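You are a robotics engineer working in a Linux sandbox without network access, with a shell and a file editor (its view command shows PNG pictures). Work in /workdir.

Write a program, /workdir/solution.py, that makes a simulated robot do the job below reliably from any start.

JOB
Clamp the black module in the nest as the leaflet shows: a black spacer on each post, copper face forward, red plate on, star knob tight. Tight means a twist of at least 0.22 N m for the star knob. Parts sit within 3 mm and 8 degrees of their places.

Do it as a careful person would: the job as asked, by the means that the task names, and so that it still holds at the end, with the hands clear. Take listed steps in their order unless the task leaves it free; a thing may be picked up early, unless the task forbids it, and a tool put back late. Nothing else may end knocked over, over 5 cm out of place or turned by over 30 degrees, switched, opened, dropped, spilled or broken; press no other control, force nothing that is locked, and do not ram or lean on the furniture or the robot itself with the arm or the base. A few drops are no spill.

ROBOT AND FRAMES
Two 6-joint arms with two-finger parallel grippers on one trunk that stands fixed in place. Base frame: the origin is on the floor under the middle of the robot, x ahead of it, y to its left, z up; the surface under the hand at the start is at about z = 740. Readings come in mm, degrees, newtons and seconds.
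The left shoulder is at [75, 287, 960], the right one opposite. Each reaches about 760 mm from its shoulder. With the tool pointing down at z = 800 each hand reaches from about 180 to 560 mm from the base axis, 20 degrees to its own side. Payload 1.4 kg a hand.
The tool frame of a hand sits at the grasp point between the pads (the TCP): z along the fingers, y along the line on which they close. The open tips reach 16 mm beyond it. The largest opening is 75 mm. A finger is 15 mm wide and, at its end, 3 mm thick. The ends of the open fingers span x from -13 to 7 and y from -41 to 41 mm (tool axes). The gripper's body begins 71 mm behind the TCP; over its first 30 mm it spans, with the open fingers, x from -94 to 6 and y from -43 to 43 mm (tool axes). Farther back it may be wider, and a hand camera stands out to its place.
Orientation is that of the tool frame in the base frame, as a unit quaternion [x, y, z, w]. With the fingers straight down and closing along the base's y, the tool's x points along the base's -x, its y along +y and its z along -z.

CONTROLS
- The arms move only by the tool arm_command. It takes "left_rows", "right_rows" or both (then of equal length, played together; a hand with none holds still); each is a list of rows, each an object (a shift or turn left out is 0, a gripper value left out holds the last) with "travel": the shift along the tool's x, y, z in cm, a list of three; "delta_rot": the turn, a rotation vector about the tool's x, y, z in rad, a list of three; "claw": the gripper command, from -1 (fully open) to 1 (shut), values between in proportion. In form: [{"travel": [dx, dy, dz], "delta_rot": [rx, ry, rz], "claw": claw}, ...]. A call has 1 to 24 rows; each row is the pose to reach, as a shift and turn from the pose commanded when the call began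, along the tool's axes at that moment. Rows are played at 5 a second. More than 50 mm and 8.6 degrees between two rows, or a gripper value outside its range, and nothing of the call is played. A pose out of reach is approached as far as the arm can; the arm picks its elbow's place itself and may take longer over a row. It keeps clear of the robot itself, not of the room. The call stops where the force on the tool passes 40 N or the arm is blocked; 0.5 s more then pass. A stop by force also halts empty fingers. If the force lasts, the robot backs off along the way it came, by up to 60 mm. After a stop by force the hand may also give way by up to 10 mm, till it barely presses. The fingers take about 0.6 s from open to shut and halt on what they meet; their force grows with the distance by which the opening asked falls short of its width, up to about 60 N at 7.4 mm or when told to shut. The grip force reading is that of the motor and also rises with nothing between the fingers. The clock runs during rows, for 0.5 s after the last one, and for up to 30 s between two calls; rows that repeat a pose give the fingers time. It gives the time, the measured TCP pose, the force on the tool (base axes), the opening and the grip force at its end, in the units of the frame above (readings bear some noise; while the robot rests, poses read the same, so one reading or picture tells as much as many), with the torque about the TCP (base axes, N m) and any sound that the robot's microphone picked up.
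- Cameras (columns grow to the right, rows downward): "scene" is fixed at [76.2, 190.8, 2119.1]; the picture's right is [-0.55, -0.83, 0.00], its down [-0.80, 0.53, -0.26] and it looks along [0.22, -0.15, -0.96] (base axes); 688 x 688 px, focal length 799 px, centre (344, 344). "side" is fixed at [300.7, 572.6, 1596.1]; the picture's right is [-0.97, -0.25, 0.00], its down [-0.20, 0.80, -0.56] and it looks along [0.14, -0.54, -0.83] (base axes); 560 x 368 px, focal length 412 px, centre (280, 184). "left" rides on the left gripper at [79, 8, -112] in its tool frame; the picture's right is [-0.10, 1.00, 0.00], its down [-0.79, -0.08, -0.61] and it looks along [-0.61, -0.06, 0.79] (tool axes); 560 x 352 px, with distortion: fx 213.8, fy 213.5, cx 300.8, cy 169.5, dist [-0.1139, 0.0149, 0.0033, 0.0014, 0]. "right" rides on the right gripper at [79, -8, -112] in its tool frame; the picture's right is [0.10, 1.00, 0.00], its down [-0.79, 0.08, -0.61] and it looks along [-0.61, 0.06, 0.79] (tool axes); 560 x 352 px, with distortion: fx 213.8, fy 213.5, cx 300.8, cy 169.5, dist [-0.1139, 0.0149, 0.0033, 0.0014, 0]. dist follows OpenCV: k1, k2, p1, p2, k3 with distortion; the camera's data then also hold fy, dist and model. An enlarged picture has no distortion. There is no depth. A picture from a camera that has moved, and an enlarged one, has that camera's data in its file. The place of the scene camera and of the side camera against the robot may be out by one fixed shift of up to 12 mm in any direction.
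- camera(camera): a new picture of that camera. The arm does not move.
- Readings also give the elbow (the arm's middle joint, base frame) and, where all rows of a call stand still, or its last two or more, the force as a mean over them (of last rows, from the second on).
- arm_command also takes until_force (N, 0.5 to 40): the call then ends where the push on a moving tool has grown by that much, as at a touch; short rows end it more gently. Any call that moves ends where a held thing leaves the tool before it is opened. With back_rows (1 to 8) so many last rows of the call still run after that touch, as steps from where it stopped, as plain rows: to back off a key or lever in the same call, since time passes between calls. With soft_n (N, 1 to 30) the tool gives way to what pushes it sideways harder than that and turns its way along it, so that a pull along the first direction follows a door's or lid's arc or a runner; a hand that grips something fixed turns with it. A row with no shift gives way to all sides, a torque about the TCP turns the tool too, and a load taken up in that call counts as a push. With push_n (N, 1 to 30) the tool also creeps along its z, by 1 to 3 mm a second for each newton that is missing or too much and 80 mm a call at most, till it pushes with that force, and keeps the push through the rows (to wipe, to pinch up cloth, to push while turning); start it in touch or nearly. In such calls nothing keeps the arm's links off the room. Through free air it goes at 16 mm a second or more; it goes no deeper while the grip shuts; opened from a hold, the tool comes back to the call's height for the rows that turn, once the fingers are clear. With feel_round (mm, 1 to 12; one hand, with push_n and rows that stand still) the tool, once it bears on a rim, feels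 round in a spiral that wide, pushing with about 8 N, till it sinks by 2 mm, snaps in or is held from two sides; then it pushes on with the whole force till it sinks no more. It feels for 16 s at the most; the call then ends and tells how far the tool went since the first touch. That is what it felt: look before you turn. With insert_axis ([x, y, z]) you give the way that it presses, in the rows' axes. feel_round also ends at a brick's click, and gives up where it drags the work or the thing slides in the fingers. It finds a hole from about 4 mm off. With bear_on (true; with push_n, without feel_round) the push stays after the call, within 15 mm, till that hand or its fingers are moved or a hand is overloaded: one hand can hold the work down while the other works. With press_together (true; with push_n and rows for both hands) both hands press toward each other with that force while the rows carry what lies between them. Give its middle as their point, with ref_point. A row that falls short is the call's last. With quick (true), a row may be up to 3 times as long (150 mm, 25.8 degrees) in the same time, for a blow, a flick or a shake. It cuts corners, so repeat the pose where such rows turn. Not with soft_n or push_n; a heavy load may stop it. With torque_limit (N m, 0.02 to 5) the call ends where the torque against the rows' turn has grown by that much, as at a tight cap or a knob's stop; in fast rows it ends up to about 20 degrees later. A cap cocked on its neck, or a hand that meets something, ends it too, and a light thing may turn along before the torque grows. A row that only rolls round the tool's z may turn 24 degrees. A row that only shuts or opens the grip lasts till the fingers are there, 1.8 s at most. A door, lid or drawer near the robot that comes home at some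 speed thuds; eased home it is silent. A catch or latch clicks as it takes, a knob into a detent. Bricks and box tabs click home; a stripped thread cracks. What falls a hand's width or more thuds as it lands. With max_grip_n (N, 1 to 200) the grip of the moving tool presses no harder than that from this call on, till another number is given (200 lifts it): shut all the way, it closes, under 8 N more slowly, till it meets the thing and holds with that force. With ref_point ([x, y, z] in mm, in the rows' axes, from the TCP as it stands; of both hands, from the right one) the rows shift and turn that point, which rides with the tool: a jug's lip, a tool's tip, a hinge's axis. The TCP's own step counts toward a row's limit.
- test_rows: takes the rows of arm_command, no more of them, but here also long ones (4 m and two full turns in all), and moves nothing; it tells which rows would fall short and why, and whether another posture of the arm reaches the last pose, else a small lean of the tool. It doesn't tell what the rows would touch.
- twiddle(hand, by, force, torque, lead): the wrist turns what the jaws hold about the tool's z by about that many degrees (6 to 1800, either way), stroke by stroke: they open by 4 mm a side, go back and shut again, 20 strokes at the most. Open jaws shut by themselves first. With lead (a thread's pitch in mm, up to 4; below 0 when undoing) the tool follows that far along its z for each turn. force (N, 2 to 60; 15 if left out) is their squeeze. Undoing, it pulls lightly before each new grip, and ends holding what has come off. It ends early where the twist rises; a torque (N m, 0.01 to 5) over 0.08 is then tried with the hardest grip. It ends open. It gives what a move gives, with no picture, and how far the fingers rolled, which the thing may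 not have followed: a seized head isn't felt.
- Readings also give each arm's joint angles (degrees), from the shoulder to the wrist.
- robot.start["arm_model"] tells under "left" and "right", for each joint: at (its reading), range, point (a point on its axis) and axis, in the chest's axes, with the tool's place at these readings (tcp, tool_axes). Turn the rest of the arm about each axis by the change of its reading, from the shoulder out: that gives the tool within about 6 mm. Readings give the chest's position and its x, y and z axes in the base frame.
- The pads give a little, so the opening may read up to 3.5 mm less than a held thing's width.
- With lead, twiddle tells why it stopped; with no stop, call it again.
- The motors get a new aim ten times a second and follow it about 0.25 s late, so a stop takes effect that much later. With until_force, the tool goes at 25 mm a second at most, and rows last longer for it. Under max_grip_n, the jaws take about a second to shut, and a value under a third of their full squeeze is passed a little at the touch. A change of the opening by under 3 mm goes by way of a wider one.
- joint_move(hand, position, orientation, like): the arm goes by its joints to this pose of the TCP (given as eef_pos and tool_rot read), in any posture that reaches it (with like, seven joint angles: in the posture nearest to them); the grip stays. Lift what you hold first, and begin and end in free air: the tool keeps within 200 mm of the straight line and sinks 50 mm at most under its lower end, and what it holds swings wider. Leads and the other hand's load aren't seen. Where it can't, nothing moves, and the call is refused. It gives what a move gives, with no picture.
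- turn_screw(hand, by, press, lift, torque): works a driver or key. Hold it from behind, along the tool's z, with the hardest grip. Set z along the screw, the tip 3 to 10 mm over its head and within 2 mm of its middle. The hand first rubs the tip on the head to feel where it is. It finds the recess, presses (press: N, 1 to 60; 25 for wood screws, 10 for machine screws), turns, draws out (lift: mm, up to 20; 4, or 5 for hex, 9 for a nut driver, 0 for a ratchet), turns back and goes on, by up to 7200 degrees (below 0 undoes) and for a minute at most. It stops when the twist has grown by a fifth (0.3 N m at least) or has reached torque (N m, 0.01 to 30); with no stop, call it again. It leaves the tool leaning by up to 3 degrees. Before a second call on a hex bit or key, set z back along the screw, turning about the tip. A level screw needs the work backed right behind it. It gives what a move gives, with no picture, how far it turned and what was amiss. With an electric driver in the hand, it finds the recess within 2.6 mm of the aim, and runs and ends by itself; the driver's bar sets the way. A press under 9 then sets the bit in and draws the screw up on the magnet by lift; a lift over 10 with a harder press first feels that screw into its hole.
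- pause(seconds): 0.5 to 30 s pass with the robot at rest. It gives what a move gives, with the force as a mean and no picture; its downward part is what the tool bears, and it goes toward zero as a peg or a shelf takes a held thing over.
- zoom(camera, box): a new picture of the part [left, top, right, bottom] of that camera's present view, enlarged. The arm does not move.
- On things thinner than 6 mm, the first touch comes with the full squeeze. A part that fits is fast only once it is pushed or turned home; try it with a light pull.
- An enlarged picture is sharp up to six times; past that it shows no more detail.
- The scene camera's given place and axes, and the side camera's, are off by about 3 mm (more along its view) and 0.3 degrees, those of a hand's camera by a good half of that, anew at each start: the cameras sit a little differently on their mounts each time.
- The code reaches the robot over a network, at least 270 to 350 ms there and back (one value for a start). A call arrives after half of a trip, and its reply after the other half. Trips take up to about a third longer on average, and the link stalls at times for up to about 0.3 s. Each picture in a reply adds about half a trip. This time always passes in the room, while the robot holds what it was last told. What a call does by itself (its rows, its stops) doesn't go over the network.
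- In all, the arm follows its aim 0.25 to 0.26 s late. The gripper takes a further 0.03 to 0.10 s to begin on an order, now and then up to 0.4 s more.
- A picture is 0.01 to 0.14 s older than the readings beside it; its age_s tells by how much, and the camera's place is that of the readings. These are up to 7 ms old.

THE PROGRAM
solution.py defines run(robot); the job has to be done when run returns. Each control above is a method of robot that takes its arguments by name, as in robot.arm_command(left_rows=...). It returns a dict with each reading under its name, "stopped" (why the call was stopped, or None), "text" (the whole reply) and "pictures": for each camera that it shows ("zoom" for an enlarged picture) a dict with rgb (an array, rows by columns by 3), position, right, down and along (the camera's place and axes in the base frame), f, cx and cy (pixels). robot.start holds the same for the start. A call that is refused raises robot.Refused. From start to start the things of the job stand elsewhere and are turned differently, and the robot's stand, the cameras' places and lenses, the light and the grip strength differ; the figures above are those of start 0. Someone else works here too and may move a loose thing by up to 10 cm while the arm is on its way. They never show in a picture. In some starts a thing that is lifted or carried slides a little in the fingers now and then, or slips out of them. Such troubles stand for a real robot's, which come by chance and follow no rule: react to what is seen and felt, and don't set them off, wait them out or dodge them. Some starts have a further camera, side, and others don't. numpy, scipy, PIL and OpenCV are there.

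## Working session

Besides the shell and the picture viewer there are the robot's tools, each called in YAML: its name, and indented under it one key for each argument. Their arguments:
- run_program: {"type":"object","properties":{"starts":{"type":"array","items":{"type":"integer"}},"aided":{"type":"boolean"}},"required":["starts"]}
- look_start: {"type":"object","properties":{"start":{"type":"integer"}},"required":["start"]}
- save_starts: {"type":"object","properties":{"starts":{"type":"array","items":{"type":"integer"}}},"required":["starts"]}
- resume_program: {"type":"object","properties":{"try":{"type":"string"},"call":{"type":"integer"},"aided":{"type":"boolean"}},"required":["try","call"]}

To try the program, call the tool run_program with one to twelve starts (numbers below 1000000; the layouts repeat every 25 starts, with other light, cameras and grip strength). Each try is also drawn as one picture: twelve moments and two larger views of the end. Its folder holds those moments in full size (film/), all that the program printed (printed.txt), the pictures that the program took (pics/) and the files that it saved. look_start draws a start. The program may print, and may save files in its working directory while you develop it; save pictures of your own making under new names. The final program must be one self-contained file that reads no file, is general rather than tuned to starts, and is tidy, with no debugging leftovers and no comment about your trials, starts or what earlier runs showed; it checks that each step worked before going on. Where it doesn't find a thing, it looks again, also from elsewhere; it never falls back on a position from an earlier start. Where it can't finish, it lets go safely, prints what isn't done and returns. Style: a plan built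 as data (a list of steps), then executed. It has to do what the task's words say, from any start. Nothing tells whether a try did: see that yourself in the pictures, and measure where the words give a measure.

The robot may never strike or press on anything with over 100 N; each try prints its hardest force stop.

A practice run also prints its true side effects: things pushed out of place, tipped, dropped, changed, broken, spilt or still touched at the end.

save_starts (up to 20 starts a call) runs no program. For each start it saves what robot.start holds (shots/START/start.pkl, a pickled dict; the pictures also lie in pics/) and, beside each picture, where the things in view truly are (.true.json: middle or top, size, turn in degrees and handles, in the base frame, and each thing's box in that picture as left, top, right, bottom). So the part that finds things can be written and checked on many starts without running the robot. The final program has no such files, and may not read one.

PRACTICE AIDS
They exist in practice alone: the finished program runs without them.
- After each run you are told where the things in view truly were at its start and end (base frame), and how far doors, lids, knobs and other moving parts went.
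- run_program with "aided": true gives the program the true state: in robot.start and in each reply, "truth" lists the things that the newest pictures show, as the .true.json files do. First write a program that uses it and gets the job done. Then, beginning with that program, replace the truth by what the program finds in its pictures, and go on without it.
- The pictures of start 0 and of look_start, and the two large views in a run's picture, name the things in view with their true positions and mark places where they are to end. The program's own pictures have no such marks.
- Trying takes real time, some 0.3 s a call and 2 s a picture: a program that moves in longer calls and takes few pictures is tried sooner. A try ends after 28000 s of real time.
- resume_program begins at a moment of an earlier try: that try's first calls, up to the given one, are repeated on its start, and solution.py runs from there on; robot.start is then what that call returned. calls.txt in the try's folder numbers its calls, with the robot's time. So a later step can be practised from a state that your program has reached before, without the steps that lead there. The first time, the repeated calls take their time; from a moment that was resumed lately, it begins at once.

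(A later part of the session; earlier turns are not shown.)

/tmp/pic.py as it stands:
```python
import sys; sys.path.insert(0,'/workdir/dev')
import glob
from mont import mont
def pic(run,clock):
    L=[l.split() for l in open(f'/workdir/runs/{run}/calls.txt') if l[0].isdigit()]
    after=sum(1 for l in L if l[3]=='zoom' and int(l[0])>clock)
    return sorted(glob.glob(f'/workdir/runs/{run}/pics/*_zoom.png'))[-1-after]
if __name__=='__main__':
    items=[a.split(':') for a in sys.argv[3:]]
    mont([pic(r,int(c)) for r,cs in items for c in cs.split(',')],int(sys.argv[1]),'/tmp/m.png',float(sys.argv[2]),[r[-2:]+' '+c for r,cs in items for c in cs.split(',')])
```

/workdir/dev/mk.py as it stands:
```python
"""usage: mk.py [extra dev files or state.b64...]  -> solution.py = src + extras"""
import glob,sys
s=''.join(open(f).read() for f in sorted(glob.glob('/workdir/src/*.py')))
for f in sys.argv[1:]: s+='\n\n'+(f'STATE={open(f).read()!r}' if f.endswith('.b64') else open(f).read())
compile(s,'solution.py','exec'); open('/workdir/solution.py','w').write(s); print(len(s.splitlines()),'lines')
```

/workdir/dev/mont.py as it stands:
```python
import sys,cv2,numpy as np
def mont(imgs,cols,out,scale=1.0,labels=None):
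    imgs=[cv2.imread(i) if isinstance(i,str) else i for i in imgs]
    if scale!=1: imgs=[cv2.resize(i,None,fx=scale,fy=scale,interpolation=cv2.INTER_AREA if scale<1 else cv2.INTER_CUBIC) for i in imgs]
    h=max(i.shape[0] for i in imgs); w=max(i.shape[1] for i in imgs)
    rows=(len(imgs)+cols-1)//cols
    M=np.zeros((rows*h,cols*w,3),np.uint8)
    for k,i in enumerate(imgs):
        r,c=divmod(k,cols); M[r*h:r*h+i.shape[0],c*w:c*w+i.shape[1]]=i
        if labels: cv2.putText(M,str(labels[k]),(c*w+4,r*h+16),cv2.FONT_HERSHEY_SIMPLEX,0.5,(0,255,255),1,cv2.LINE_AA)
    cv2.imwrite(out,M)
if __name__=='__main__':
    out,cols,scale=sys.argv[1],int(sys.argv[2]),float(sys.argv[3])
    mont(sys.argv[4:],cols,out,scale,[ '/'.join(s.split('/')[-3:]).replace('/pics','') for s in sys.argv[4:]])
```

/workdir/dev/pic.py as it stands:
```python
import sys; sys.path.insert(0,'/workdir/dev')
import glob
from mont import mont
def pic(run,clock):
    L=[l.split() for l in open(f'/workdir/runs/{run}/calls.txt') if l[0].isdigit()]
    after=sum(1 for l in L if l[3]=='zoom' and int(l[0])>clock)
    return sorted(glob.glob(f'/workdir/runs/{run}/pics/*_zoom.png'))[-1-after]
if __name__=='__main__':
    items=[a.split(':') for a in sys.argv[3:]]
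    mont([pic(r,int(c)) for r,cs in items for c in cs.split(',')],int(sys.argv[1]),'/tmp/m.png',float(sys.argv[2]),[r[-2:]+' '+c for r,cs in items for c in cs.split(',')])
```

```bash
cd /workdir && grep -n "transfer\|TROUBLE\|STEP\|shut\|setting" runs/028_start104/log.txt | head -30; python3 dev/stat.py 017 | head -60
```

```text
1:[285] STEP 7 set the star knob on the stud
3:[288] transfer knob right False 10 52.29 [ 337.2 -227.3  750.7] [0.  9.4 3.4]
11:[297] shut [-1.   0.2 -1.1 -0.  -0.1  0.2] 39.8
12:[301] setting 2 3.73 [3.  2.  6.3]
13:[303] transfer knob left False 33 36.45 [366.5  17.  750.7] [-0.   9.4  3.4]
22:[314] shut [-1.4  0.4 -0.5  0.2 -0.1 -1. ] 39.5
23:[319] setting 2 0.38 [-1.3  0.6  2.9]
24:[320] setting 7 0.02 [-4.6  5.8  5. ]
25:[322] transfer knob right True 10 9.47 [ 372. -184.  740.] [-0. -0. 10.]
32:[333] shut [-0.1  0.3 -0.6  0.1  0.1  0.1] 35.5
47:[349] STEP 8 tighten the star knob
102:[447] STEP 9 check the plate and take the hands clear
113:[454] TROUBLE check the plate and take the hands clear the plate is not seen at its place
114:[455] STEP 9 check the plate and take the hands clear
125:[460] TROUBLE check the plate and take the hands clear the plate is not seen at its place
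126:[461] STEP 9 check the plate and take the hands clear
137:[466] TROUBLE check the plate and take the hands clear the plate is not seen at its place
138:[467] STEP 9 check the plate and take the hands clear
149:[472] TROUBLE check the plate and take the hands clear the plate is not seen at its place
150:[473] STEP 9 check the plate and take the hands clear
161:[478] TROUBLE check the plate and take the hands clear the plate is not seen at its place
162:[479] STEP 9 check the plate and take the hands clear
173:[484] TROUBLE check the plate and take the hands clear the plate is not seen at its place
017_start50 [96]TROU:spacer [125]wigg:spacer [263]wigg:knob [274]wigg:knob [284]wigg:knob
017_start51 [132]TROU:spacer [154]wigg:spacer
017_start53 [188]TROU:plate [239]wigg:knob [251]wigg:knob [262]wigg:knob [274]wigg:knob
017_start55 [129]TROU:spacer [249]wigg:knob
017_start56 [57]wigg:spacer [91]wigg:spacer [161]wigg:spacer [186]TROU:module [187]STOP:module [187]TROU:module [214]TROU:module [239]TROU:module [265]TROU:module [290]TROU:module [315]TROU:module
017_start58 [81]wigg:spacer [194]wigg:plate
017_start59 [216]wigg:plate [218]wigg:plate
017_start60 [149]wigg:spacer [160]wigg:spacer
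017_start62 [148]wigg:spacer [159]wigg:spacer
017_start64 [60]wigg:spacer [69]wigg:spacer [71]wigg:spacer
017_start77 [65]wigg:spacer [147]wigg:spacer [229]wigg:knob
017_start82 [111]wigg:spacer [181]STOP:module [181]TROU:module [209]TROU:module [228]TROU:module [246]TROU:module [270]TROU:module [296]TROU:module
calibrate - 143 min [  0.7 204. ] med [  0.9 332. ] max [  1. 542.]
confirm knob 30 min [ 0.17  0.69 32.    0.91] med [ 0.72  0.97 38.5   0.96] max [  1.1    1.   137.     0.98]
confirm module 10 min [ 0.41  0.82 47.    0.83] med [ 0.65  0.98 77.    0.92] max [ 0.97  1.   90.    0.93]
confirm plate 10 min [ 0.14  0.73 11.    0.97] med [  0.53   0.97 110.5    0.98] max [  0.81   1.   149.     0.99]
confirm spacer 48 min [ 0.1   0.94 16.    0.93] med [ 0.37  1.   28.    0.97] max [ 0.82  1.   34.    1.  ]
seen knob 15 min [ 0.22 -2.2 ] med [1.03 0.2 ] max [5.46 8.4 ]
seen module 10 min [ 0.14 -0.8 ] med [0.82 0.45] max [1.49 1.4 ]
seen plate 11 min [ 0.54 -0.9 ] med [0.82 0.1 ] max [ 3.49 19.8 ]
seen spacer 56 min [ 0.2 -2.2] med [ 1.16 -0.3 ] max [ 7.14 27.1 ]
shut knob 10 min [-1.  -1.  -1.8 35.2] med [ 0.2   0.6  -1.35 35.5 ] max [ 2.3  1.2  2.  35.8]
shut module 16 min [-2.  -1.4 -2.  19. ] med [-0.25  0.1  -0.7  19.2 ] max [ 1.1  1.4  1.2 19.6]
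shut plate 14 min [-2.3 -1.5 -1.6 11.3] med [-0.5   0.15 -0.8  11.65] max [ 1.   1.8  0.  60. ]
shut spacer 49 min [-2.4 -2.3 -1.8 20.1] med [-0.6  0.1 -0.6 20.6] max [ 2.7  1.8  0.9 21.1]
sight knob 30 min [ 0.56 27.    0.94] med [ 0.97 70.    1.  ] max [ 1. 94.  1.]
sight module 50 min [ 0.48 22.    0.74] med [  0.98 133.     1.  ] max [  1. 186.   1.]
sight plate 42 min [ 0.97 93.    0.97] med [  1.  132.5   1. ] max [  1. 171.   1.]
sight spacer 154 min [0. 0. 0.] med [ 1. 79.  1.] max [  1. 149.   1.]
sight_held knob 36 min [ 0.87 44.  ] med [ 0.98 61.5 ] max [ 1. 79.]
sight_held module 29 min [ 0.29 18.  ] med [ 0.94 71.  ] max [  1. 125.]
sight_held plate 35 min [ 0.29 38.  ] med [  0.92 134.  ] max [  1. 172.]
sight_held spacer 145 min [0. 0.] med [ 0.97 47.  ] max [ 1. 85.]
sight_nest knob 70 min [  0.78 213.  ] med [  0.94 297.5 ] max [  0.99 465.  ]
sight_nest module 30 min [  0.94 246.  ] med [  0.96 332.  ] max [  0.99 380.  ]
sight_nest plate 32 min [ 0.72 36.  ] med [  0.98 430.  ] max [  1. 569.]
sight_nest spacer 160 min [  0.9 256. ] med [  0.97 386.5 ] max [  1. 551.]
trimmed knob 15 min [ 0.14 13.7 ] med [ 0.41 15.3 ] max [ 0.91 18.2 ]
trimmed module 10 min [ 0.42 28.  ] med [ 0.59 29.8 ] max [ 1.12 32.6 ]
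trimmed plate 11 min [ 0.22 23.3 ] med [ 0.45 27.8 ] max [ 0.81 30.  ]
trimmed spacer 56 min [ 0.  27.9] med [ 0.45 32.2 ] max [ 1.39 35.7 ]
```

```bash
cd /workdir && python3 dev/mk.py dev/debug.py
```

```text
1667 lines
```

run_program:
  starts: [100,101,103,105,106,107,108,109,110,111,112,113]

```text
start 100: the program ran to its end; ended at 827 s after 370 calls; force stops 0; side effects: none; picture: runs/029_start100/film.png
truly, at the start (base frame, mm): sample module middle [440.0, -178.0, 761.0], turned -173.0 degrees; clamp plate middle [491.0, -267.0, 750.0], turned 170.0 degrees; nest spacer middle [478.0, 379.0, 748.0], turned 25.0 degrees; nest spacer middle [421.0, 319.0, 748.0], turned 32.0 degrees; nest spacer middle [454.0, 30.0, 748.0], turned 23.0 degrees; nest spacer middle [446.0, 175.0, 748.0], turned -136.0 degrees; star knob middle [445.0, -104.0, 757.0], turned -23.0 degrees; long sleeve middle [498.0, -675.0, 773.0], turned -90.0 degrees; long sleeve middle [563.0, -675.0, 773.0], turned -90.0 degrees; electronic load middle [483.0, 770.0, 799.0], turned -90.0 degrees
truly, at the end (base frame, mm): sample module middle [535.0, 27.0, 771.0], turned -90.0 degrees; clamp plate middle [553.0, 27.0, 802.0], turned -90.0 degrees; nest spacer middle [582.0, 92.0, 784.0], turned -1.0 degrees; nest spacer middle [524.0, -37.0, 784.0], turned -1.0 degrees; nest spacer middle [582.0, -37.0, 784.0], turned 13.0 degrees; nest spacer middle [524.0, 92.0, 784.0], turned -152.0 degrees; star knob middle [571.0, 27.0, 815.0], turned -117.0 degrees; long sleeve middle [498.0, -675.0, 773.0], turned -90.0 degrees
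The module is clamped and the knob is tight.

start 101: the program ran to its end; ended at 827 s after 353 calls; force stops 0; side effects: none; picture: runs/029_start101/film.png
truly, at the start (base frame, mm): sample module middle [322.0, 36.0, 761.0], turned 67.0 degrees; clamp plate middle [422.0, -220.0, 750.0], turned -124.0 degrees; nest spacer middle [359.0, 176.0, 748.0], turned 74.0 degrees; nest spacer middle [476.0, 199.0, 748.0], turned -172.0 degrees; nest spacer middle [382.0, 21.0, 748.0], turned 86.0 degrees; nest spacer middle [318.0, 170.0, 748.0], turned 6.0 degrees; star knob middle [292.0, -120.0, 757.0], turned -14.0 degrees; nest leaflet middle [631.0, 72.0, 873.0], turned -86.0 degrees
truly, at the end (base frame, mm): sample module middle [435.0, 28.0, 771.0], turned -90.0 degrees; clamp plate middle [453.0, 27.0, 802.0], turned -90.0 degrees; nest spacer middle [482.0, 92.0, 784.0], turned 50.0 degrees; nest spacer middle [424.0, 92.0, 784.0], turned 142.0 degrees; nest spacer middle [424.0, -38.0, 784.0], turned 109.0 degrees; nest spacer middle [482.0, -38.0, 784.0], turned -28.0 degrees; star knob middle [471.0, 27.0, 815.0], turned -24.0 degrees; long sleeve middle [398.0, -675.0, 773.0], turned -90.0 degrees; electronic load middle [383.0, 770.0, 799.0], turned -90.0 degrees; long sleeve middle [463.0, -675.0, 773.0], turned -90.0 degrees
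The module is clamped and the knob is tight.

start 103: the program ran to its end; ended at 812 s after 354 calls; force stops 0; side effects: none; picture: runs/029_start103/film.png
truly, at the start (base frame, mm): sample module middle [339.0, -299.0, 761.0], turned -109.0 degrees; clamp plate middle [486.0, -367.0, 750.0], turned 69.0 degrees; nest spacer middle [317.0, -129.0, 748.0], turned -82.0 degrees; nest spacer middle [417.0, 126.0, 748.0], turned 121.0 degrees; nest spacer middle [489.0, 247.0, 748.0], turned 35.0 degrees; nest spacer middle [338.0, 124.0, 748.0], turned 149.0 degrees; star knob middle [344.0, -209.0, 757.0], turned -21.0 degrees; electronic load middle [383.0, 670.0, 799.0], turned -90.0 degrees; long sleeve middle [398.0, -775.0, 773.0], turned -90.0 degrees; long sleeve middle [463.0, -775.0, 773.0], turned -90.0 degrees
truly, at the end (base frame, mm): sample module middle [435.0, -73.0, 771.0], turned -90.0 degrees; clamp plate middle [452.0, -72.0, 802.0], turned -90.0 degrees; nest spacer middle [482.0, -138.0, 784.0], turned -92.0 degrees; nest spacer middle [424.0, -138.0, 784.0], turned 90.0 degrees; nest spacer middle [482.0, -8.0, 784.0], turned 11.0 degrees; nest spacer middle [424.0, -8.0, 784.0], turned 140.0 degrees; star knob middle [471.0, -73.0, 815.0], turned -91.0 degrees; electronic load middle [383.0, 670.0, 799.0], turned -90.0 degrees; long sleeve middle [398.0, -775.0, 773.0], turned -90.0 degrees
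Trouble (put a spacer on post 1): the spacer is not where it was seen
The module is clamped and the knob is tight.

start 105: the program ran to its end; ended at 826 s after 357 calls; force stops 0; side effects: none; picture: runs/029_start105/film.png
truly, at the start (base frame, mm): sample module middle [583.0, 237.0, 761.0], turned 154.0 degrees; clamp plate middle [520.0, -330.0, 750.0], turned -69.0 degrees; nest spacer middle [441.0, 177.0, 748.0], turned 136.0 degrees; nest spacer middle [384.0, 123.0, 748.0], turned 5.0 degrees; nest spacer middle [484.0, 82.0, 748.0], turned 44.0 degrees; nest spacer middle [402.0, -110.0, 748.0], turned -117.0 degrees; star knob middle [408.0, 1.0, 757.0], turned 89.0 degrees
truly, at the end (base frame, mm): sample module middle [535.0, -73.0, 771.0], turned -90.0 degrees; clamp plate middle [553.0, -72.0, 802.0], turned -90.0 degrees; nest spacer middle [524.0, -8.0, 784.0], turned 118.0 degrees; nest spacer middle [582.0, -8.0, 784.0], turned -12.0 degrees; nest spacer middle [524.0, -138.0, 784.0], turned 13.0 degrees; nest spacer middle [582.0, -138.0, 784.0], turned -124.0 degrees; star knob middle [571.0, -73.0, 815.0], turned 7.0 degrees; electronic load middle [483.0, 670.0, 799.0], turned -90.0 degrees
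The module is clamped and the knob is tight.

start 106: the program ran to its end; ended at 1006 s after 458 calls; force stops 0; side effects: none; picture: runs/029_start106/film.png
truly, at the start (base frame, mm): sample module middle [464.0, 34.0, 761.0], turned -111.0 degrees; clamp plate middle [495.0, -400.0, 750.0], turned 38.0 degrees; nest spacer middle [413.0, -167.0, 748.0], turned 157.0 degrees; nest spacer middle [553.0, 125.0, 748.0], turned -170.0 degrees; nest spacer middle [396.0, -56.0, 748.0], turned 28.0 degrees; nest spacer middle [529.0, 14.0, 748.0], turned 118.0 degrees; star knob middle [473.0, -196.0, 757.0], turned -110.0 degrees; electronic load middle [483.0, 620.0, 799.0], turned -90.0 degrees
truly, at the end (base frame, mm): sample module middle [535.0, -123.0, 771.0], turned -90.0 degrees; clamp plate middle [553.0, -122.0, 802.0], turned -89.0 degrees; nest spacer middle [582.0, -188.0, 784.0], turned 148.0 degrees; nest spacer middle [524.0, -188.0, 784.0], turned 141.0 degrees; nest spacer middle [582.0, -58.0, 784.0], turned 22.0 degrees; nest spacer middle [524.0, -58.0, 784.0], turned 106.0 degrees; star knob middle [571.0, -123.0, 815.0], turned -171.0 degrees; electronic load middle [483.0, 620.0, 799.0], turned -90.0 degrees
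Trouble (put a spacer on post 4): the spacer has slipped out
Trouble (free the hand): the left arm stopped in row 1 (left hand): the held thing left the tool; the commanded pose is now the measured one
Trouble (set the star knob on the stud): the knob is not where it was seen
Trouble (set the star knob on the stud): the knob is not where it was seen
The module is clamped and the knob is tight.

start 107: the program ran to its end; ended at 788 s after 362 calls; force stops 0; side effects: none; picture: runs/029_start107/film.png
truly, at the start (base frame, mm): sample module middle [441.0, 135.0, 761.0], turned 172.0 degrees; clamp plate middle [586.0, -265.0, 750.0], turned -155.0 degrees; nest spacer middle [302.0, -78.0, 748.0], turned 77.0 degrees; nest spacer middle [440.0, 70.0, 748.0], turned 179.0 degrees; nest spacer middle [293.0, 125.0, 748.0], turned 25.0 degrees; nest spacer middle [344.0, 19.0, 748.0], turned -120.0 degrees; star knob middle [262.0, 49.0, 757.0], turned 34.0 degrees; nest leaflet middle [641.0, 53.0, 873.0], turned -93.0 degrees
truly, at the end (base frame, mm): sample module middle [435.0, -73.0, 771.0], turned -90.0 degrees; clamp plate middle [453.0, -73.0, 802.0], turned -90.0 degrees; nest spacer middle [424.0, -8.0, 784.0], turned 65.0 degrees; nest spacer middle [482.0, -8.0, 784.0], turned 165.0 degrees; nest spacer middle [424.0, -138.0, 784.0], turned -23.0 degrees; nest spacer middle [482.0, -138.0, 784.0], turned -147.0 degrees; star knob middle [471.0, -73.0, 815.0], turned -127.0 degrees; electronic load middle [383.0, 670.0, 799.0], turned -90.0 degrees; long sleeve middle [398.0, -775.0, 773.0], turned -90.0 degrees
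Trouble (put the red plate on): the plate has slipped out
Trouble (free the hand): the right arm stopped in row 1 (right hand): the held thing left the tool; the commanded pose is now the measured one
The module is clamped and the knob is tight.

start 108: the program ran to its end; ended at 710 s after 318 calls; force stops 0; side effects: none; picture: runs/029_start108/film.png
truly, at the start (base frame, mm): sample module middle [373.0, -154.0, 761.0], turned 59.0 degrees; clamp plate middle [475.0, -336.0, 750.0], turned -88.0 degrees; nest spacer middle [497.0, -222.0, 748.0], turned 106.0 degrees; nest spacer middle [504.0, 201.0, 748.0], turned 97.0 degrees; nest spacer middle [408.0, 142.0, 748.0], turned 102.0 degrees; nest spacer middle [532.0, 253.0, 748.0], turned 143.0 degrees; star knob middle [391.0, -319.0, 757.0], turned 83.0 degrees; electronic load middle [433.0, 670.0, 799.0], turned -90.0 degrees
truly, at the end (base frame, mm): sample module middle [485.0, -74.0, 771.0], turned -90.0 degrees; clamp plate middle [503.0, -72.0, 802.0], turned -90.0 degrees; nest spacer middle [532.0, -138.0, 784.0], turned 111.0 degrees; nest spacer middle [474.0, -8.0, 784.0], turned 85.0 degrees; nest spacer middle [532.0, -8.0, 784.0], turned 77.0 degrees; nest spacer middle [474.0, -138.0, 784.0], turned 110.0 degrees; star knob middle [521.0, -73.0, 815.0], turned 16.0 degrees; electronic load middle [433.0, 670.0, 799.0], turned -90.0 degrees
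The module is clamped and the knob is tight.

start 109: the program ran to its end; ended at 813 s after 356 calls; force stops 0; side effects: none; picture: runs/029_start109/film.png
truly, at the start (base frame, mm): sample module middle [364.0, 200.0, 761.0], turned -94.0 degrees; clamp plate middle [564.0, -292.0, 750.0], turned 36.0 degrees; nest spacer middle [359.0, 321.0, 748.0], turned -31.0 degrees; nest spacer middle [410.0, 174.0, 748.0], turned -47.0 degrees; nest spacer middle [370.0, 104.0, 748.0], turned -90.0 degrees; nest spacer middle [605.0, 387.0, 748.0], turned -52.0 degrees; star knob middle [421.0, -106.0, 757.0], turned 157.0 degrees; long sleeve middle [448.0, -675.0, 773.0], turned -90.0 degrees; long sleeve middle [513.0, -675.0, 773.0], turned -90.0 degrees; nest leaflet middle [677.0, 32.0, 873.0], turned -95.0 degrees
truly, at the end (base frame, mm): sample module middle [485.0, 27.0, 771.0], turned -90.0 degrees; clamp plate middle [503.0, 28.0, 802.0], turned -90.0 degrees; nest spacer middle [474.0, 92.0, 784.0], turned -72.0 degrees; nest spacer middle [474.0, -38.0, 784.0], turned -82.0 degrees; nest spacer middle [532.0, 92.0, 784.0], turned -84.0 degrees; nest spacer middle [532.0, -38.0, 784.0], turned -95.0 degrees; star knob middle [521.0, 27.0, 815.0], turned 82.0 degrees; long sleeve middle [448.0, -675.0, 773.0], turned -90.0 degrees; electronic load middle [433.0, 770.0, 799.0], turned -90.0 degrees; long sleeve middle [513.0, -675.0, 773.0], turned -90.0 degrees
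Trouble (put a spacer on post 1): the spacer is not where it was seen
The module is clamped and the knob is tight.

start 110: the program ran to its end; ended at 868 s after 381 calls; force stops 0; side effects: none; picture: runs/029_start110/film.png
truly, at the start (base frame, mm): sample module middle [348.0, 168.0, 761.0], turned 85.0 degrees; clamp plate middle [474.0, -275.0, 750.0], turned 148.0 degrees; nest spacer middle [301.0, 63.0, 748.0], turned 14.0 degrees; nest spacer middle [540.0, 318.0, 748.0], turned -157.0 degrees; nest spacer middle [314.0, 344.0, 748.0], turned 97.0 degrees; nest spacer middle [427.0, 211.0, 748.0], turned -97.0 degrees; star knob middle [385.0, 44.0, 757.0], turned 10.0 degrees; long sleeve middle [398.0, -675.0, 773.0], turned -90.0 degrees; long sleeve middle [463.0, -675.0, 773.0], turned -90.0 degrees
truly, at the end (base frame, mm): sample module middle [435.0, 27.0, 771.0], turned -90.0 degrees; clamp plate middle [453.0, 27.0, 802.0], turned -90.0 degrees; nest spacer middle [482.0, 92.0, 784.0], turned 42.0 degrees; nest spacer middle [482.0, -38.0, 784.0], turned 162.0 degrees; nest spacer middle [424.0, 92.0, 784.0], turned 51.0 degrees; nest spacer middle [424.0, -38.0, 784.0], turned -137.0 degrees; star knob middle [471.0, 27.0, 815.0], turned -3.0 degrees; long sleeve middle [398.0, -675.0, 773.0], turned -90.0 degrees; electronic load middle [383.0, 770.0, 799.0], turned -90.0 degrees; long sleeve middle [463.0, -675.0, 773.0], turned -90.0 degrees
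Trouble (put a spacer on post 1): the spacer is not where it was seen
Trouble (put the red plate on): the plate has slid in the fingers
The module is clamped and the knob is tight.

start 111: the program ran to its end; ended at 795 s after 352 calls; force stops 0; side effects: none; picture: runs/029_start111/film.png
truly, at the start (base frame, mm): sample module middle [346.0, 185.0, 761.0], turned 98.0 degrees; clamp plate middle [463.0, -219.0, 750.0], turned 172.0 degrees; nest spacer middle [380.0, 77.0, 748.0], turned -75.0 degrees; nest spacer middle [401.0, 128.0, 748.0], turned -120.0 degrees; nest spacer middle [475.0, 195.0, 748.0], turned -28.0 degrees; nest spacer middle [567.0, 314.0, 748.0], turned 97.0 degrees; star knob middle [383.0, -107.0, 757.0], turned 17.0 degrees; nest leaflet middle [691.0, -19.0, 873.0], turned -87.0 degrees
truly, at the end (base frame, mm): sample module middle [485.0, 27.0, 771.0], turned -90.0 degrees; clamp plate middle [503.0, 27.0, 802.0], turned -90.0 degrees; nest spacer middle [532.0, -38.0, 784.0], turned -98.0 degrees; nest spacer middle [474.0, 92.0, 784.0], turned -118.0 degrees; nest spacer middle [532.0, 93.0, 784.0], turned -39.0 degrees; nest spacer middle [474.0, -37.0, 784.0], turned 44.0 degrees; star knob middle [521.0, 27.0, 815.0], turned -52.0 degrees; long sleeve middle [448.0, -675.0, 773.0], turned -90.0 degrees; electronic load middle [433.0, 770.0, 799.0], turned -90.0 degrees; long sleeve middle [513.0, -675.0, 773.0], turned -90.0 degrees
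The module is clamped and the knob is tight.

start 112: the program ran to its end; ended at 760 s after 326 calls; force stops 0; side effects: none; picture: runs/029_start112/film.png
truly, at the start (base frame, mm): sample module middle [445.0, 130.0, 761.0], turned -145.0 degrees; clamp plate middle [443.0, -274.0, 750.0], turned 13.0 degrees; nest spacer middle [522.0, 97.0, 748.0], turned 27.0 degrees; nest spacer middle [374.0, 276.0, 748.0], turned -166.0 degrees; nest spacer middle [323.0, 178.0, 748.0], turned -13.0 degrees; nest spacer middle [412.0, 56.0, 748.0], turned 109.0 degrees; star knob middle [420.0, -154.0, 757.0], turned 63.0 degrees; nest leaflet middle [683.0, -39.0, 873.0], turned -91.0 degrees
truly, at the end (base frame, mm): sample module middle [485.0, -74.0, 771.0], turned -90.0 degrees; clamp plate middle [502.0, -74.0, 802.0], turned -90.0 degrees; nest spacer middle [532.0, -8.0, 784.0], turned 23.0 degrees; nest spacer middle [474.0, -8.0, 784.0], turned 152.0 degrees; nest spacer middle [474.0, -138.0, 784.0], turned -41.0 degrees; nest spacer middle [532.0, -138.0, 784.0], turned 41.0 degrees; star knob middle [521.0, -73.0, 815.0], turned 39.0 degrees; electronic load middle [433.0, 670.0, 799.0], turned -90.0 degrees
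The module is clamped and the knob is tight.

start 113: the program ran to its end; ended at 938 s after 424 calls; force stops 0; side effects: none; picture: runs/029_start113/film.png
truly, at the start (base frame, mm): sample module middle [330.0, -59.0, 761.0], turned -132.0 degrees; clamp plate middle [540.0, -279.0, 750.0], turned 76.0 degrees; nest spacer middle [597.0, 293.0, 748.0], turned 143.0 degrees; nest spacer middle [347.0, 213.0, 748.0], turned -140.0 degrees; nest spacer middle [356.0, 151.0, 748.0], turned 127.0 degrees; nest spacer middle [307.0, 53.0, 748.0], turned -30.0 degrees; star knob middle [430.0, -209.0, 757.0], turned -124.0 degrees; long sleeve middle [398.0, -675.0, 773.0], turned -90.0 degrees; long sleeve middle [463.0, -675.0, 773.0], turned -90.0 degrees; nest leaflet middle [626.0, 37.0, 873.0], turned -92.0 degrees
truly, at the end (base frame, mm): sample module middle [435.0, 27.0, 771.0], turned -90.0 degrees; clamp plate middle [452.0, 28.0, 802.0], turned -90.0 degrees; nest spacer middle [424.0, -38.0, 784.0], turned 151.0 degrees; nest spacer middle [482.0, 92.0, 784.0], turned -153.0 degrees; nest spacer middle [424.0, 92.0, 784.0], turned 133.0 degrees; nest spacer middle [482.0, -38.0, 784.0], turned -49.0 degrees; star knob middle [471.0, 27.0, 815.0], turned -131.0 degrees; long sleeve middle [398.0, -675.0, 773.0], turned -90.0 degrees; electronic load middle [383.0, 770.0, 799.0], turned -90.0 degrees; long sleeve middle [463.0, -675.0, 773.0], turned -90.0 degrees
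Trouble (put the red plate on): the left arm stopped in row 6 (left hand): the held thing left the tool; the commanded pose is now the measured one
The module is clamped and the knob is tight.
```

```bash
cd /workdir && python3 dev/stat.py 029; grep -v " fit " runs/029_start106/log.txt | grep -v twist | sed -n '/post 4/,$p' | cut -c1-170 | head -90
```

```text
029_start100 [88]wigg:spacer
029_start101 [150]wigg:spacer [208]wigg:plate [247]wigg:knob
029_start103 [44]TROU:spacer [133]wigg:spacer
029_start105 [58]wigg:spacer [81]wigg:spacer [237]wigg:knob [249]wigg:knob
029_start106 [131]TROU:spacer [132]STOP:spacer [132]TROU:spacer [163]wigg:spacer [220]wigg:plate [231]wigg:plate [246]TROU:knob [279]TROU:knob [325]wigg:knob [337]wigg:knob [349]wigg:knob
029_start107 [116]wigg:spacer [143]wigg:spacer [214]TROU:plate [215]STOP:plate [215]TROU:plate
029_start108 [140]wigg:spacer
029_start109 [46]TROU:spacer [69]wigg:spacer
029_start110 [46]TROU:spacer [69]wigg:spacer [145]wigg:spacer [157]wigg:spacer [216]TROU:plate [244]wigg:plate
029_start111 [116]wigg:spacer [141]wigg:spacer [216]wigg:plate
029_start112 [91]wigg:spacer [120]wigg:spacer [148]wigg:spacer
029_start113 [89]wigg:spacer [98]wigg:spacer [219]STOP:plate [219]TROU:plate [282]wigg:knob [294]wigg:knob [305]wigg:knob
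calibrate - 144 min [  0.72 225.  ] med [  0.9 343.5] max [  1. 542.]
confirm knob 36 min [ 0.14  0.82 29.    0.92] med [ 0.59  0.99 39.5   0.95] max [  1.12   1.   149.     0.99]
confirm module 12 min [ 0.3   0.96 59.    0.96] med [ 0.84  0.99 79.5   0.97] max [  1.1    1.   103.     0.98]
confirm plate 12 min [ 0.    0.78 38.    0.97] med [  0.4    0.98 109.5    0.98] max [  1.32   1.   121.     0.99]
confirm spacer 48 min [ 0.1   0.9  20.    0.94] med [ 0.32  1.   26.    0.97] max [ 0.62  1.   36.    0.99]
seen knob 18 min [ 0.22 -1.5 ] med [0.88 0.15] max [4.43 9.2 ]
seen module 12 min [ 0.32 -4.3 ] med [ 1.29 -1.85] max [ 2.15 -0.4 ]
seen plate 15 min [ 0.1 -1.3] med [0.81 0.  ] max [ 3.01 20.8 ]
seen spacer 54 min [ 0.1 -2.2] med [ 0.89 -0.5 ] max [ 2.75 27.4 ]
shut knob 14 min [-1.6 -2.1 -1.9 35.1] med [ 0.35  0.35 -0.55 35.5 ] max [ 2.8  2.2  0.9 39.7]
shut module 16 min [-1.9 -1.9 -1.6 18.9] med [-0.15 -0.05 -0.4  19.4 ] max [ 1.7  1.3  1.4 19.6]
shut plate 18 min [-1.7 -0.7 -1.7 11.4] med [-0.4  0.  -0.6 11.8] max [ 1.9  1.7  0.8 59.8]
shut spacer 49 min [-2.5 -1.6 -1.8 20.1] med [-0.4 -0.3 -0.8 20.5] max [ 2.3  2.   0.8 21. ]
sight knob 48 min [0.09 9.   0.72] med [ 0.97 76.5   1.  ] max [  1. 111.   1.]
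sight module 48 min [ 0.83 38.    0.93] med [  0.98 141.5    1.  ] max [  1. 184.   1.]
sight plate 55 min [ 0.97 95.    0.97] med [  1. 140.   1.] max [  1. 182.   1.]
sight spacer 153 min [0. 0. 0.] med [ 0.99 80.    1.  ] max [  1. 131.   1.]
sight_held knob 46 min [ 0.59 38.  ] med [ 0.97 63.5 ] max [ 1. 81.]
sight_held module 40 min [ 0.62 23.  ] med [ 0.89 70.  ] max [  1. 123.]
sight_held plate 45 min [ 0.22 31.  ] med [  0.94 126.  ] max [  1. 180.]
sight_held spacer 145 min [0. 0.] med [ 0.97 43.  ] max [ 1. 79.]
sight_nest knob 84 min [  0.83 186.  ] med [  0.94 328.  ] max [  0.99 470.  ]
sight_nest module 36 min [  0.94 203.  ] med [  0.98 333.5 ] max [  0.99 392.  ]
sight_nest plate 42 min [ 0.64 35.  ] med [  0.96 162.5 ] max [  1. 538.]
sight_nest spacer 156 min [  0.9 253. ] med [  0.97 376.5 ] max [  0.99 557.  ]
trimmed knob 18 min [ 0.22 11.3 ] med [ 0.61 14.7 ] max [ 1.35 24.9 ]
trimmed module 12 min [ 0.  15.2] med [ 0.54 22.5 ] max [ 1.7 27.1]
trimmed plate 15 min [ 0.14 24.  ] med [ 0.64 26.4 ] max [ 1.98 39.1 ]
trimmed spacer 54 min [ 0.1 26.6] med [ 0.45 32.25] max [ 2.53 36.  ]
[117] STEP 4 put a spacer on post 4
[117] STATE 4
[117] transfer spacer left False 20 32.7 [559.6 120.7 740. ] [ 0.  0. 10.]
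[122] sight [(0.98, 42, 0.99)]
[124] sight [(0.99, 78, 1.0)]
[128] sight [(0.88, 83, 1.0)]
[129] shut [ 1.   0.5 -1.6  0.1  0.2 -0.1] 20.9
[131] TROUBLE put a spacer on post 4 the spacer has slipped out
[132] STOPPED stopped in row 1 (left hand): the held thing left the tool; the commanded pose is now the measured one
[132] TROUBLE free the hand the left arm stopped in row 1 (left hand): the held thing left the tool; the commanded pose is now the measured one
[133] STEP 4 put a spacer on post 4
[133] STATE 4
[140] transfer spacer right True 10 15.93 [433.9 -65.6 740. ] [ 0.  0. 10.]
[142] sight [(1.0, 44, 0.99)]
[144] sight [(1.0, 94, 1.0)]
[148] sight [(0.89, 91, 1.0)]
[151] shut [-0.8  0.2 -0.6 -0.  -0.1 -0. ] 20.4
[158] above [ 2.5  1.8 33.2] [0. 0.]
[161] trimmed [-0.5 -0.1 33.9]
[162] down [ 2.3  1.6 25.5] [0.4 0.3 3. ]
[163] wiggled [ 1.5  0.9 17. ] [-4.6 -0.9  0.4]
[164] down [1.1 0.4 7.1] [3.4 1.3 2.1]
[165] down [ 0.5  0.2 -1.1] [0.1 0.2 2.9]
[166] seen [ 0.5  0.6 -0.7] [0.1 0.2 2.9]
[169] confirm [ 0.2 -0.1 -0.3] 1.0 30 0.97
[169] STEP 5 put the module in its pocket, copper face forward
[169] STATE 5
[169] transfer module right True 20 21.46 [467.   30.1 740. ] [ 0.  0. 10.]
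[171] sight [(0.95, 63, 0.95)]
[173] sight [(0.99, 160, 1.0)]
[177] sight [(0.99, 160, 1.0)]
[180] shut [-1.9 -0.2  0.2  0.1 -0.2  0.3] 18.9
[187] above [ 1.7  0.4 21.2] [0. 0.]
[190] trimmed [ 0.2 -1.1 23.3]
[191] down [ 0.5 -1.3 10.5] [-3.6 -1.2  0.5]
[192] down [ 0.7 -1.3 -1.6] [-4.  -1.9  1. ]
[193] down [ 0.6 -1.2 -1.3] [-7.8 -2.3 -1.2]
[194] seen [ 0.2 -0.9 -0.4] [-7.8 -2.3 -1.2]
[197] confirm [-0.1 -0.2  0.2] 0.98 59 0.97
[197] STEP 6 put the red plate on
[197] STATE 6
[197] transfer plate right True 0 20.2 [ 497.4 -404.1  740. ] [ 0.  0. 10.]
[199] sight [(1.0, 95, 0.98)]
[201] sight [(1.0, 116, 1.0)]
[205] sight [(0.99, 113, 1.0)]
[207] shut [-0.4  1.7  0.8 -0.4  0.2 -0.2] 11.5
[215] above [ 1.4  2.7 35.4] [0. 0.]
[217] trimmed [ 0.4  0.5 39.1]
[218] down [-0.2 -0.1 19.5] [-0.8 -1.1  0.9]
[219] down [-0.1 -0.1 19.1] [-10.3  -2.7   3.2]
[220] wiggled [-1.9  2.8 19.2] [2.1 0.8 3.9]
[221] seen [-1.9  0.9 20.3] [2.1 0.8 3.9]
[227] above [ 3.1  1.6 27. ] [0. 0.]
[229] trimmed [-0.1 -0.1 27.8]
[230] down [ 0.4  0.6 20.6] [-0.7 -1.  -0.2]
[231] wiggled [0.9 1.  8.2] [ 7.2  1.4 -1.4]
[232] down [0.2 0.8 0.7] [ 6.6  1.7 -0.2]
[233] down [0.1 0.9 0.5] [-0.7  0.1 -1.1]
[234] seen [ 0.4 -0.2  0.5] [-0.7  0.1 -1.1]
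[237] confirm [-0.3  0.7  0.6] 0.96 102 0.97
[237] STEP 7 set the star knob on the stud
[237] STATE 7
[237] transfer knob right True 27 12.76 [ 477.8 -201.8  740. ] [ 0.  0. 10.]
[240] sight [(0.96, 43, 0.98)]
[242] sight [(0.97, 83, 1.0)]
[246] sight [(0.13, 11, 0.72)]
[246] TROUBLE set the star knob on the stud the knob is not where it was seen
[248] STEP 7 set the star knob on the stud
[248] STATE 7
[251] transfer knob right False 38 54.84 [ 489.1 -216.7  750.7] [0.  9.4 3.4]
[254] sight [(0.85, 52, 0.98)]
[256] sight [(0.72, 86, 0.99)]
[260] sight [(0.8, 106, 1.0)]
[263] shut [ 2.8  0.2 -0.8 -0.2  0.2  0.2] 39.7
[268] setting 2 -1.3 [-2.1 -2.3  1.3]
[269] setting 7 -2.22 [-3.9 -2.3  5.2]
[271] transfer knob right True 27 12.8 [ 420. -256.  740.] [ 0. -0. 10.]
[273] sight [(1.0, 49, 0.99)]
[275] sight [(0.98, 88, 1.0)]
[279] sight [(0.09, 9, 0.72)]
[279] TROUBLE set the star knob on the stud the knob is not where it was seen
[281] STEP 7 set the star knob on the stud
[281] STATE 7
[284] transfer knob right False 33 49.57 [ 417.8 -278.2  750.7] [0.  9.4 3.4]
[287] sight [(1.0, 61, 0.99)]
[289] sight [(0.75, 83, 0.99)]
[293] sight [(0.68, 76, 0.99)]
[294] shut [ 0.1  1.4 -1.1 -0.1  0.2 -0.2] 39.3
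[299] setting 2 0.18 [2.1 1.3 4. ]
[300] setting 7 -0.1 [-0.4  0.6  7. ]
```

View /workdir/runs/029_start106/film.png

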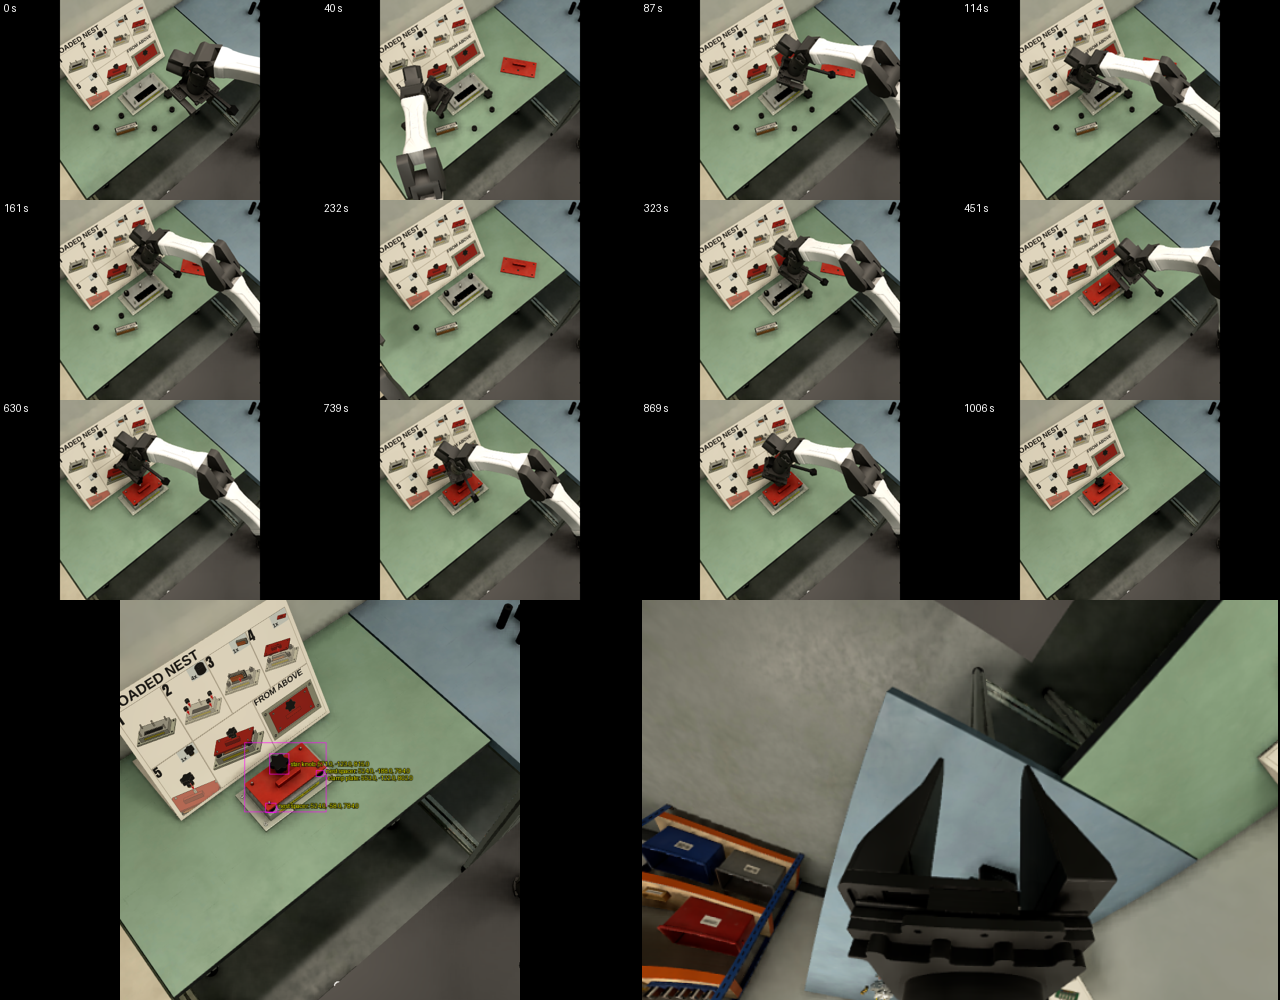

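```bash
cd /workdir && python3 dev/pic.py 3 1 029_start106:240,242,246,273,275,279; sed -n '/STEP 7/,/STEP 8/p' runs/029_start106/log.txt | cut -c1-150 | sed -n '1,14p;28,44p;58,130p'; sed -n 238,248p runs/029_start106/calls.txt
```

```text
[237] STEP 7 set the star knob on the stud
[237] STATE 7
[237] transfer knob right True 27 12.76 [ 477.8 -201.8  740. ] [ 0.  0. 10.]
[240]  fit 83 sight 0.96 43 [ 0.4  1.4 -1.7 -0.   0.   0.9]
[240] sight [(0.96, 43, 0.98)]
[242]  fit 84 sight 0.97 83 [-2.1  1.9  0.3 -0.  -0.2  0.8]
[242] sight [(0.97, 83, 1.0)]
[246]  fit 85 sight 0.07 6 [-0.5  0.3  0.  -0.  -0.  -0. ]
[246]  fit 86 sight 0.13 11 [ 0.1 -0.9  0.5  0.  -0.   2.4]
[246] sight [(0.13, 11, 0.72)]
[246] TROUBLE set the star knob on the stud the knob is not where it was seen
[248] STEP 7 set the star knob on the stud
[248] STATE 7
[251] transfer knob right False 38 54.84 [ 489.1 -216.7  750.7] [0.  9.4 3.4]
[273] sight [(1.0, 49, 0.99)]
[275]  fit 93 sight 0.98 88 [ 0.7  0.5  1.6 -0.1 -0.1 -0. ]
[275] sight [(0.98, 88, 1.0)]
[279]  fit 94 sight 0.05 5 [-0.4 -0.3  0.1  0.  -0.   0.1]
[279]  fit 95 sight 0.09 9 [-0.4  0.2 -0.1 -0.  -0.   0.6]
[279] sight [(0.09, 9, 0.72)]
[279] TROUBLE set the star knob on the stud the knob is not where it was seen
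[281] STEP 7 set the star knob on the stud
[281] STATE 7
[284] transfer knob right False 33 49.57 [ 417.8 -278.2  750.7] [0.  9.4 3.4]
[287]  fit 96 sight 1.0 61 [ 0.7  0.1  0.  -0.1 -1.5 -0.5]
[287]  fit 97 sight 0.39 22 [-0.3 -0.1 -0.4  0.   0.5  0.2]
[287] sight [(1.0, 61, 0.99)]
[289]  fit 98 sight 0.75 83 [-0.2  0.2  1.3 -0.1 -0.1  0. ]
[289]  fit 99 sight 0.73 82 [-0.3  0.7  0.3 -0.2 -0.1 -0. ]
[289] sight [(0.75, 83, 0.99)]
[293]  fit 100 sight 0.65 73 [-0.3  0.1  0.4 -0.2 -0.2 -0. ]
[316]  fit 105 sight_held 0.99 80 [-0.9  0.  -1.1  0.1  0.1 -0.1]
[317]  fit 106 sight_nest 0.91 388 [-1.6  0.3 -1.2 -0.1 -0.1  0.2]
[320]  fit 107 sight_nest 0.91 384 [-0.2  0.3  0.6  0.  -0.  -0.1]
[320] above [ 0.8  0.6 11.8] [0. 0.]
[323] trimmed [ 0.9 -0.2 13.1]
[324] down [-1.1  3.8 13.3] [2.2 0.7 0.8]
[325] wiggled [-2.2  2.4  8.8] [-3.3 -0.7 -0.8]
[326]  fit 108 sight_held 1.0 78 [ 0.2 -0.7  0.4 -0.1 -0.1 -0. ]
[326] seen [-1.6  2.8  9.2] [-3.3 -0.7 -0.8]
[328]  fit 109 sight_held 0.95 74 [ 0.5 -0.7  0.7  0.  -0.1 -0. ]
[328]  fit 110 sight_held 0.96 74 [ 0.7 -0.7  0.7  0.2 -0.4 -0.1]
[329]  fit 111 sight_nest 0.89 347 [ 1.1  0.6 -0.4 -0.1 -0.1 -0.1]
[332]  fit 112 sight_nest 0.91 377 [-0.6 -0.5  0.3  0.1  0.   0.1]
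[332] above [ 1.9  1.9 22.4] [ 0.5 -1.9]
[335] trimmed [-0.9  1.  24.9]
[336] down [0.4 0.1 7.7] [-2.3  0.6  0.4]
[337] wiggled [3.4 1.8 7.5] [-4.3 -0.9 -0.8]
[338]  fit 113 sight_held 1.0 70 [ 0.2 -0.2  0.1  0.  -0.1 -0. ]
[338] seen [3.5 2.  7.5] [-4.3 -0.9 -0.8]
[340]  fit 114 sight_held 0.96 72 [ 0.2 -0.1  0.4  0.  -0.1  0.1]
[341]  fit 115 sight_nest 0.93 383 [ 1.9  0.4 -0.6 -0.1  0.  -0.2]
[344]  fit 116 sight_nest 0.89 379 [-2.1 -0.7  0.1 -0.  -0.   0.2]
[344] above [ 5.4  1.6 19.2] [ 2.1 -2. ]
[347] trimmed [ 0.6 -0.1 19. ]
[348] down [ 2.   0.9 10.5] [2.1 0.7 0.8]
[349] wiggled [ 2.  -0.1  6.9] [6.7 2.4 0.3]
[350] down [ 1.4  0.4 -0.2] [7.3 2.7 4. ]
[351]  fit 117 sight_held 0.69 50 [ 0.1 -0.6 -0.3 -0.2 -0.2  0.1]
[351]  fit 118 sight_held 0.92 69 [ 0.4 -1.  -0.3 -1.  -0.5  0.1]
[351] seen [ 2.3  1.  -0.6] [7.3 2.7 4. ]
[354]  fit 119 sight_nest 0.92 350 [ 0.6  1.  -1.2 -0.1 -0.1 -0.1]
[354]  fit 120 confirm 1.0 38 [ 0.5 -0.2 -0.6 -0.1  0.2  0.4]
[354]  fit 121 confirm 0.57 21 [-0.4  0.  -0.3 -0.1 -0.1 -0.6]
[354] confirm [ 0.5 -0.1 -0.6] 1.0 38 0.94
[354] STEP 8 tighten the star knob
238 450.8 s arm_command
239 452.0 s arm_command
240 452.4 s zoom
241 454.9 s arm_command
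242 455.2 s zoom
243 457.1 s arm_command
244 458.1 s arm_command
245 459.2 s arm_command
246 459.6 s zoom
247 462.2 s arm_command
248 464.0 s arm_command
```

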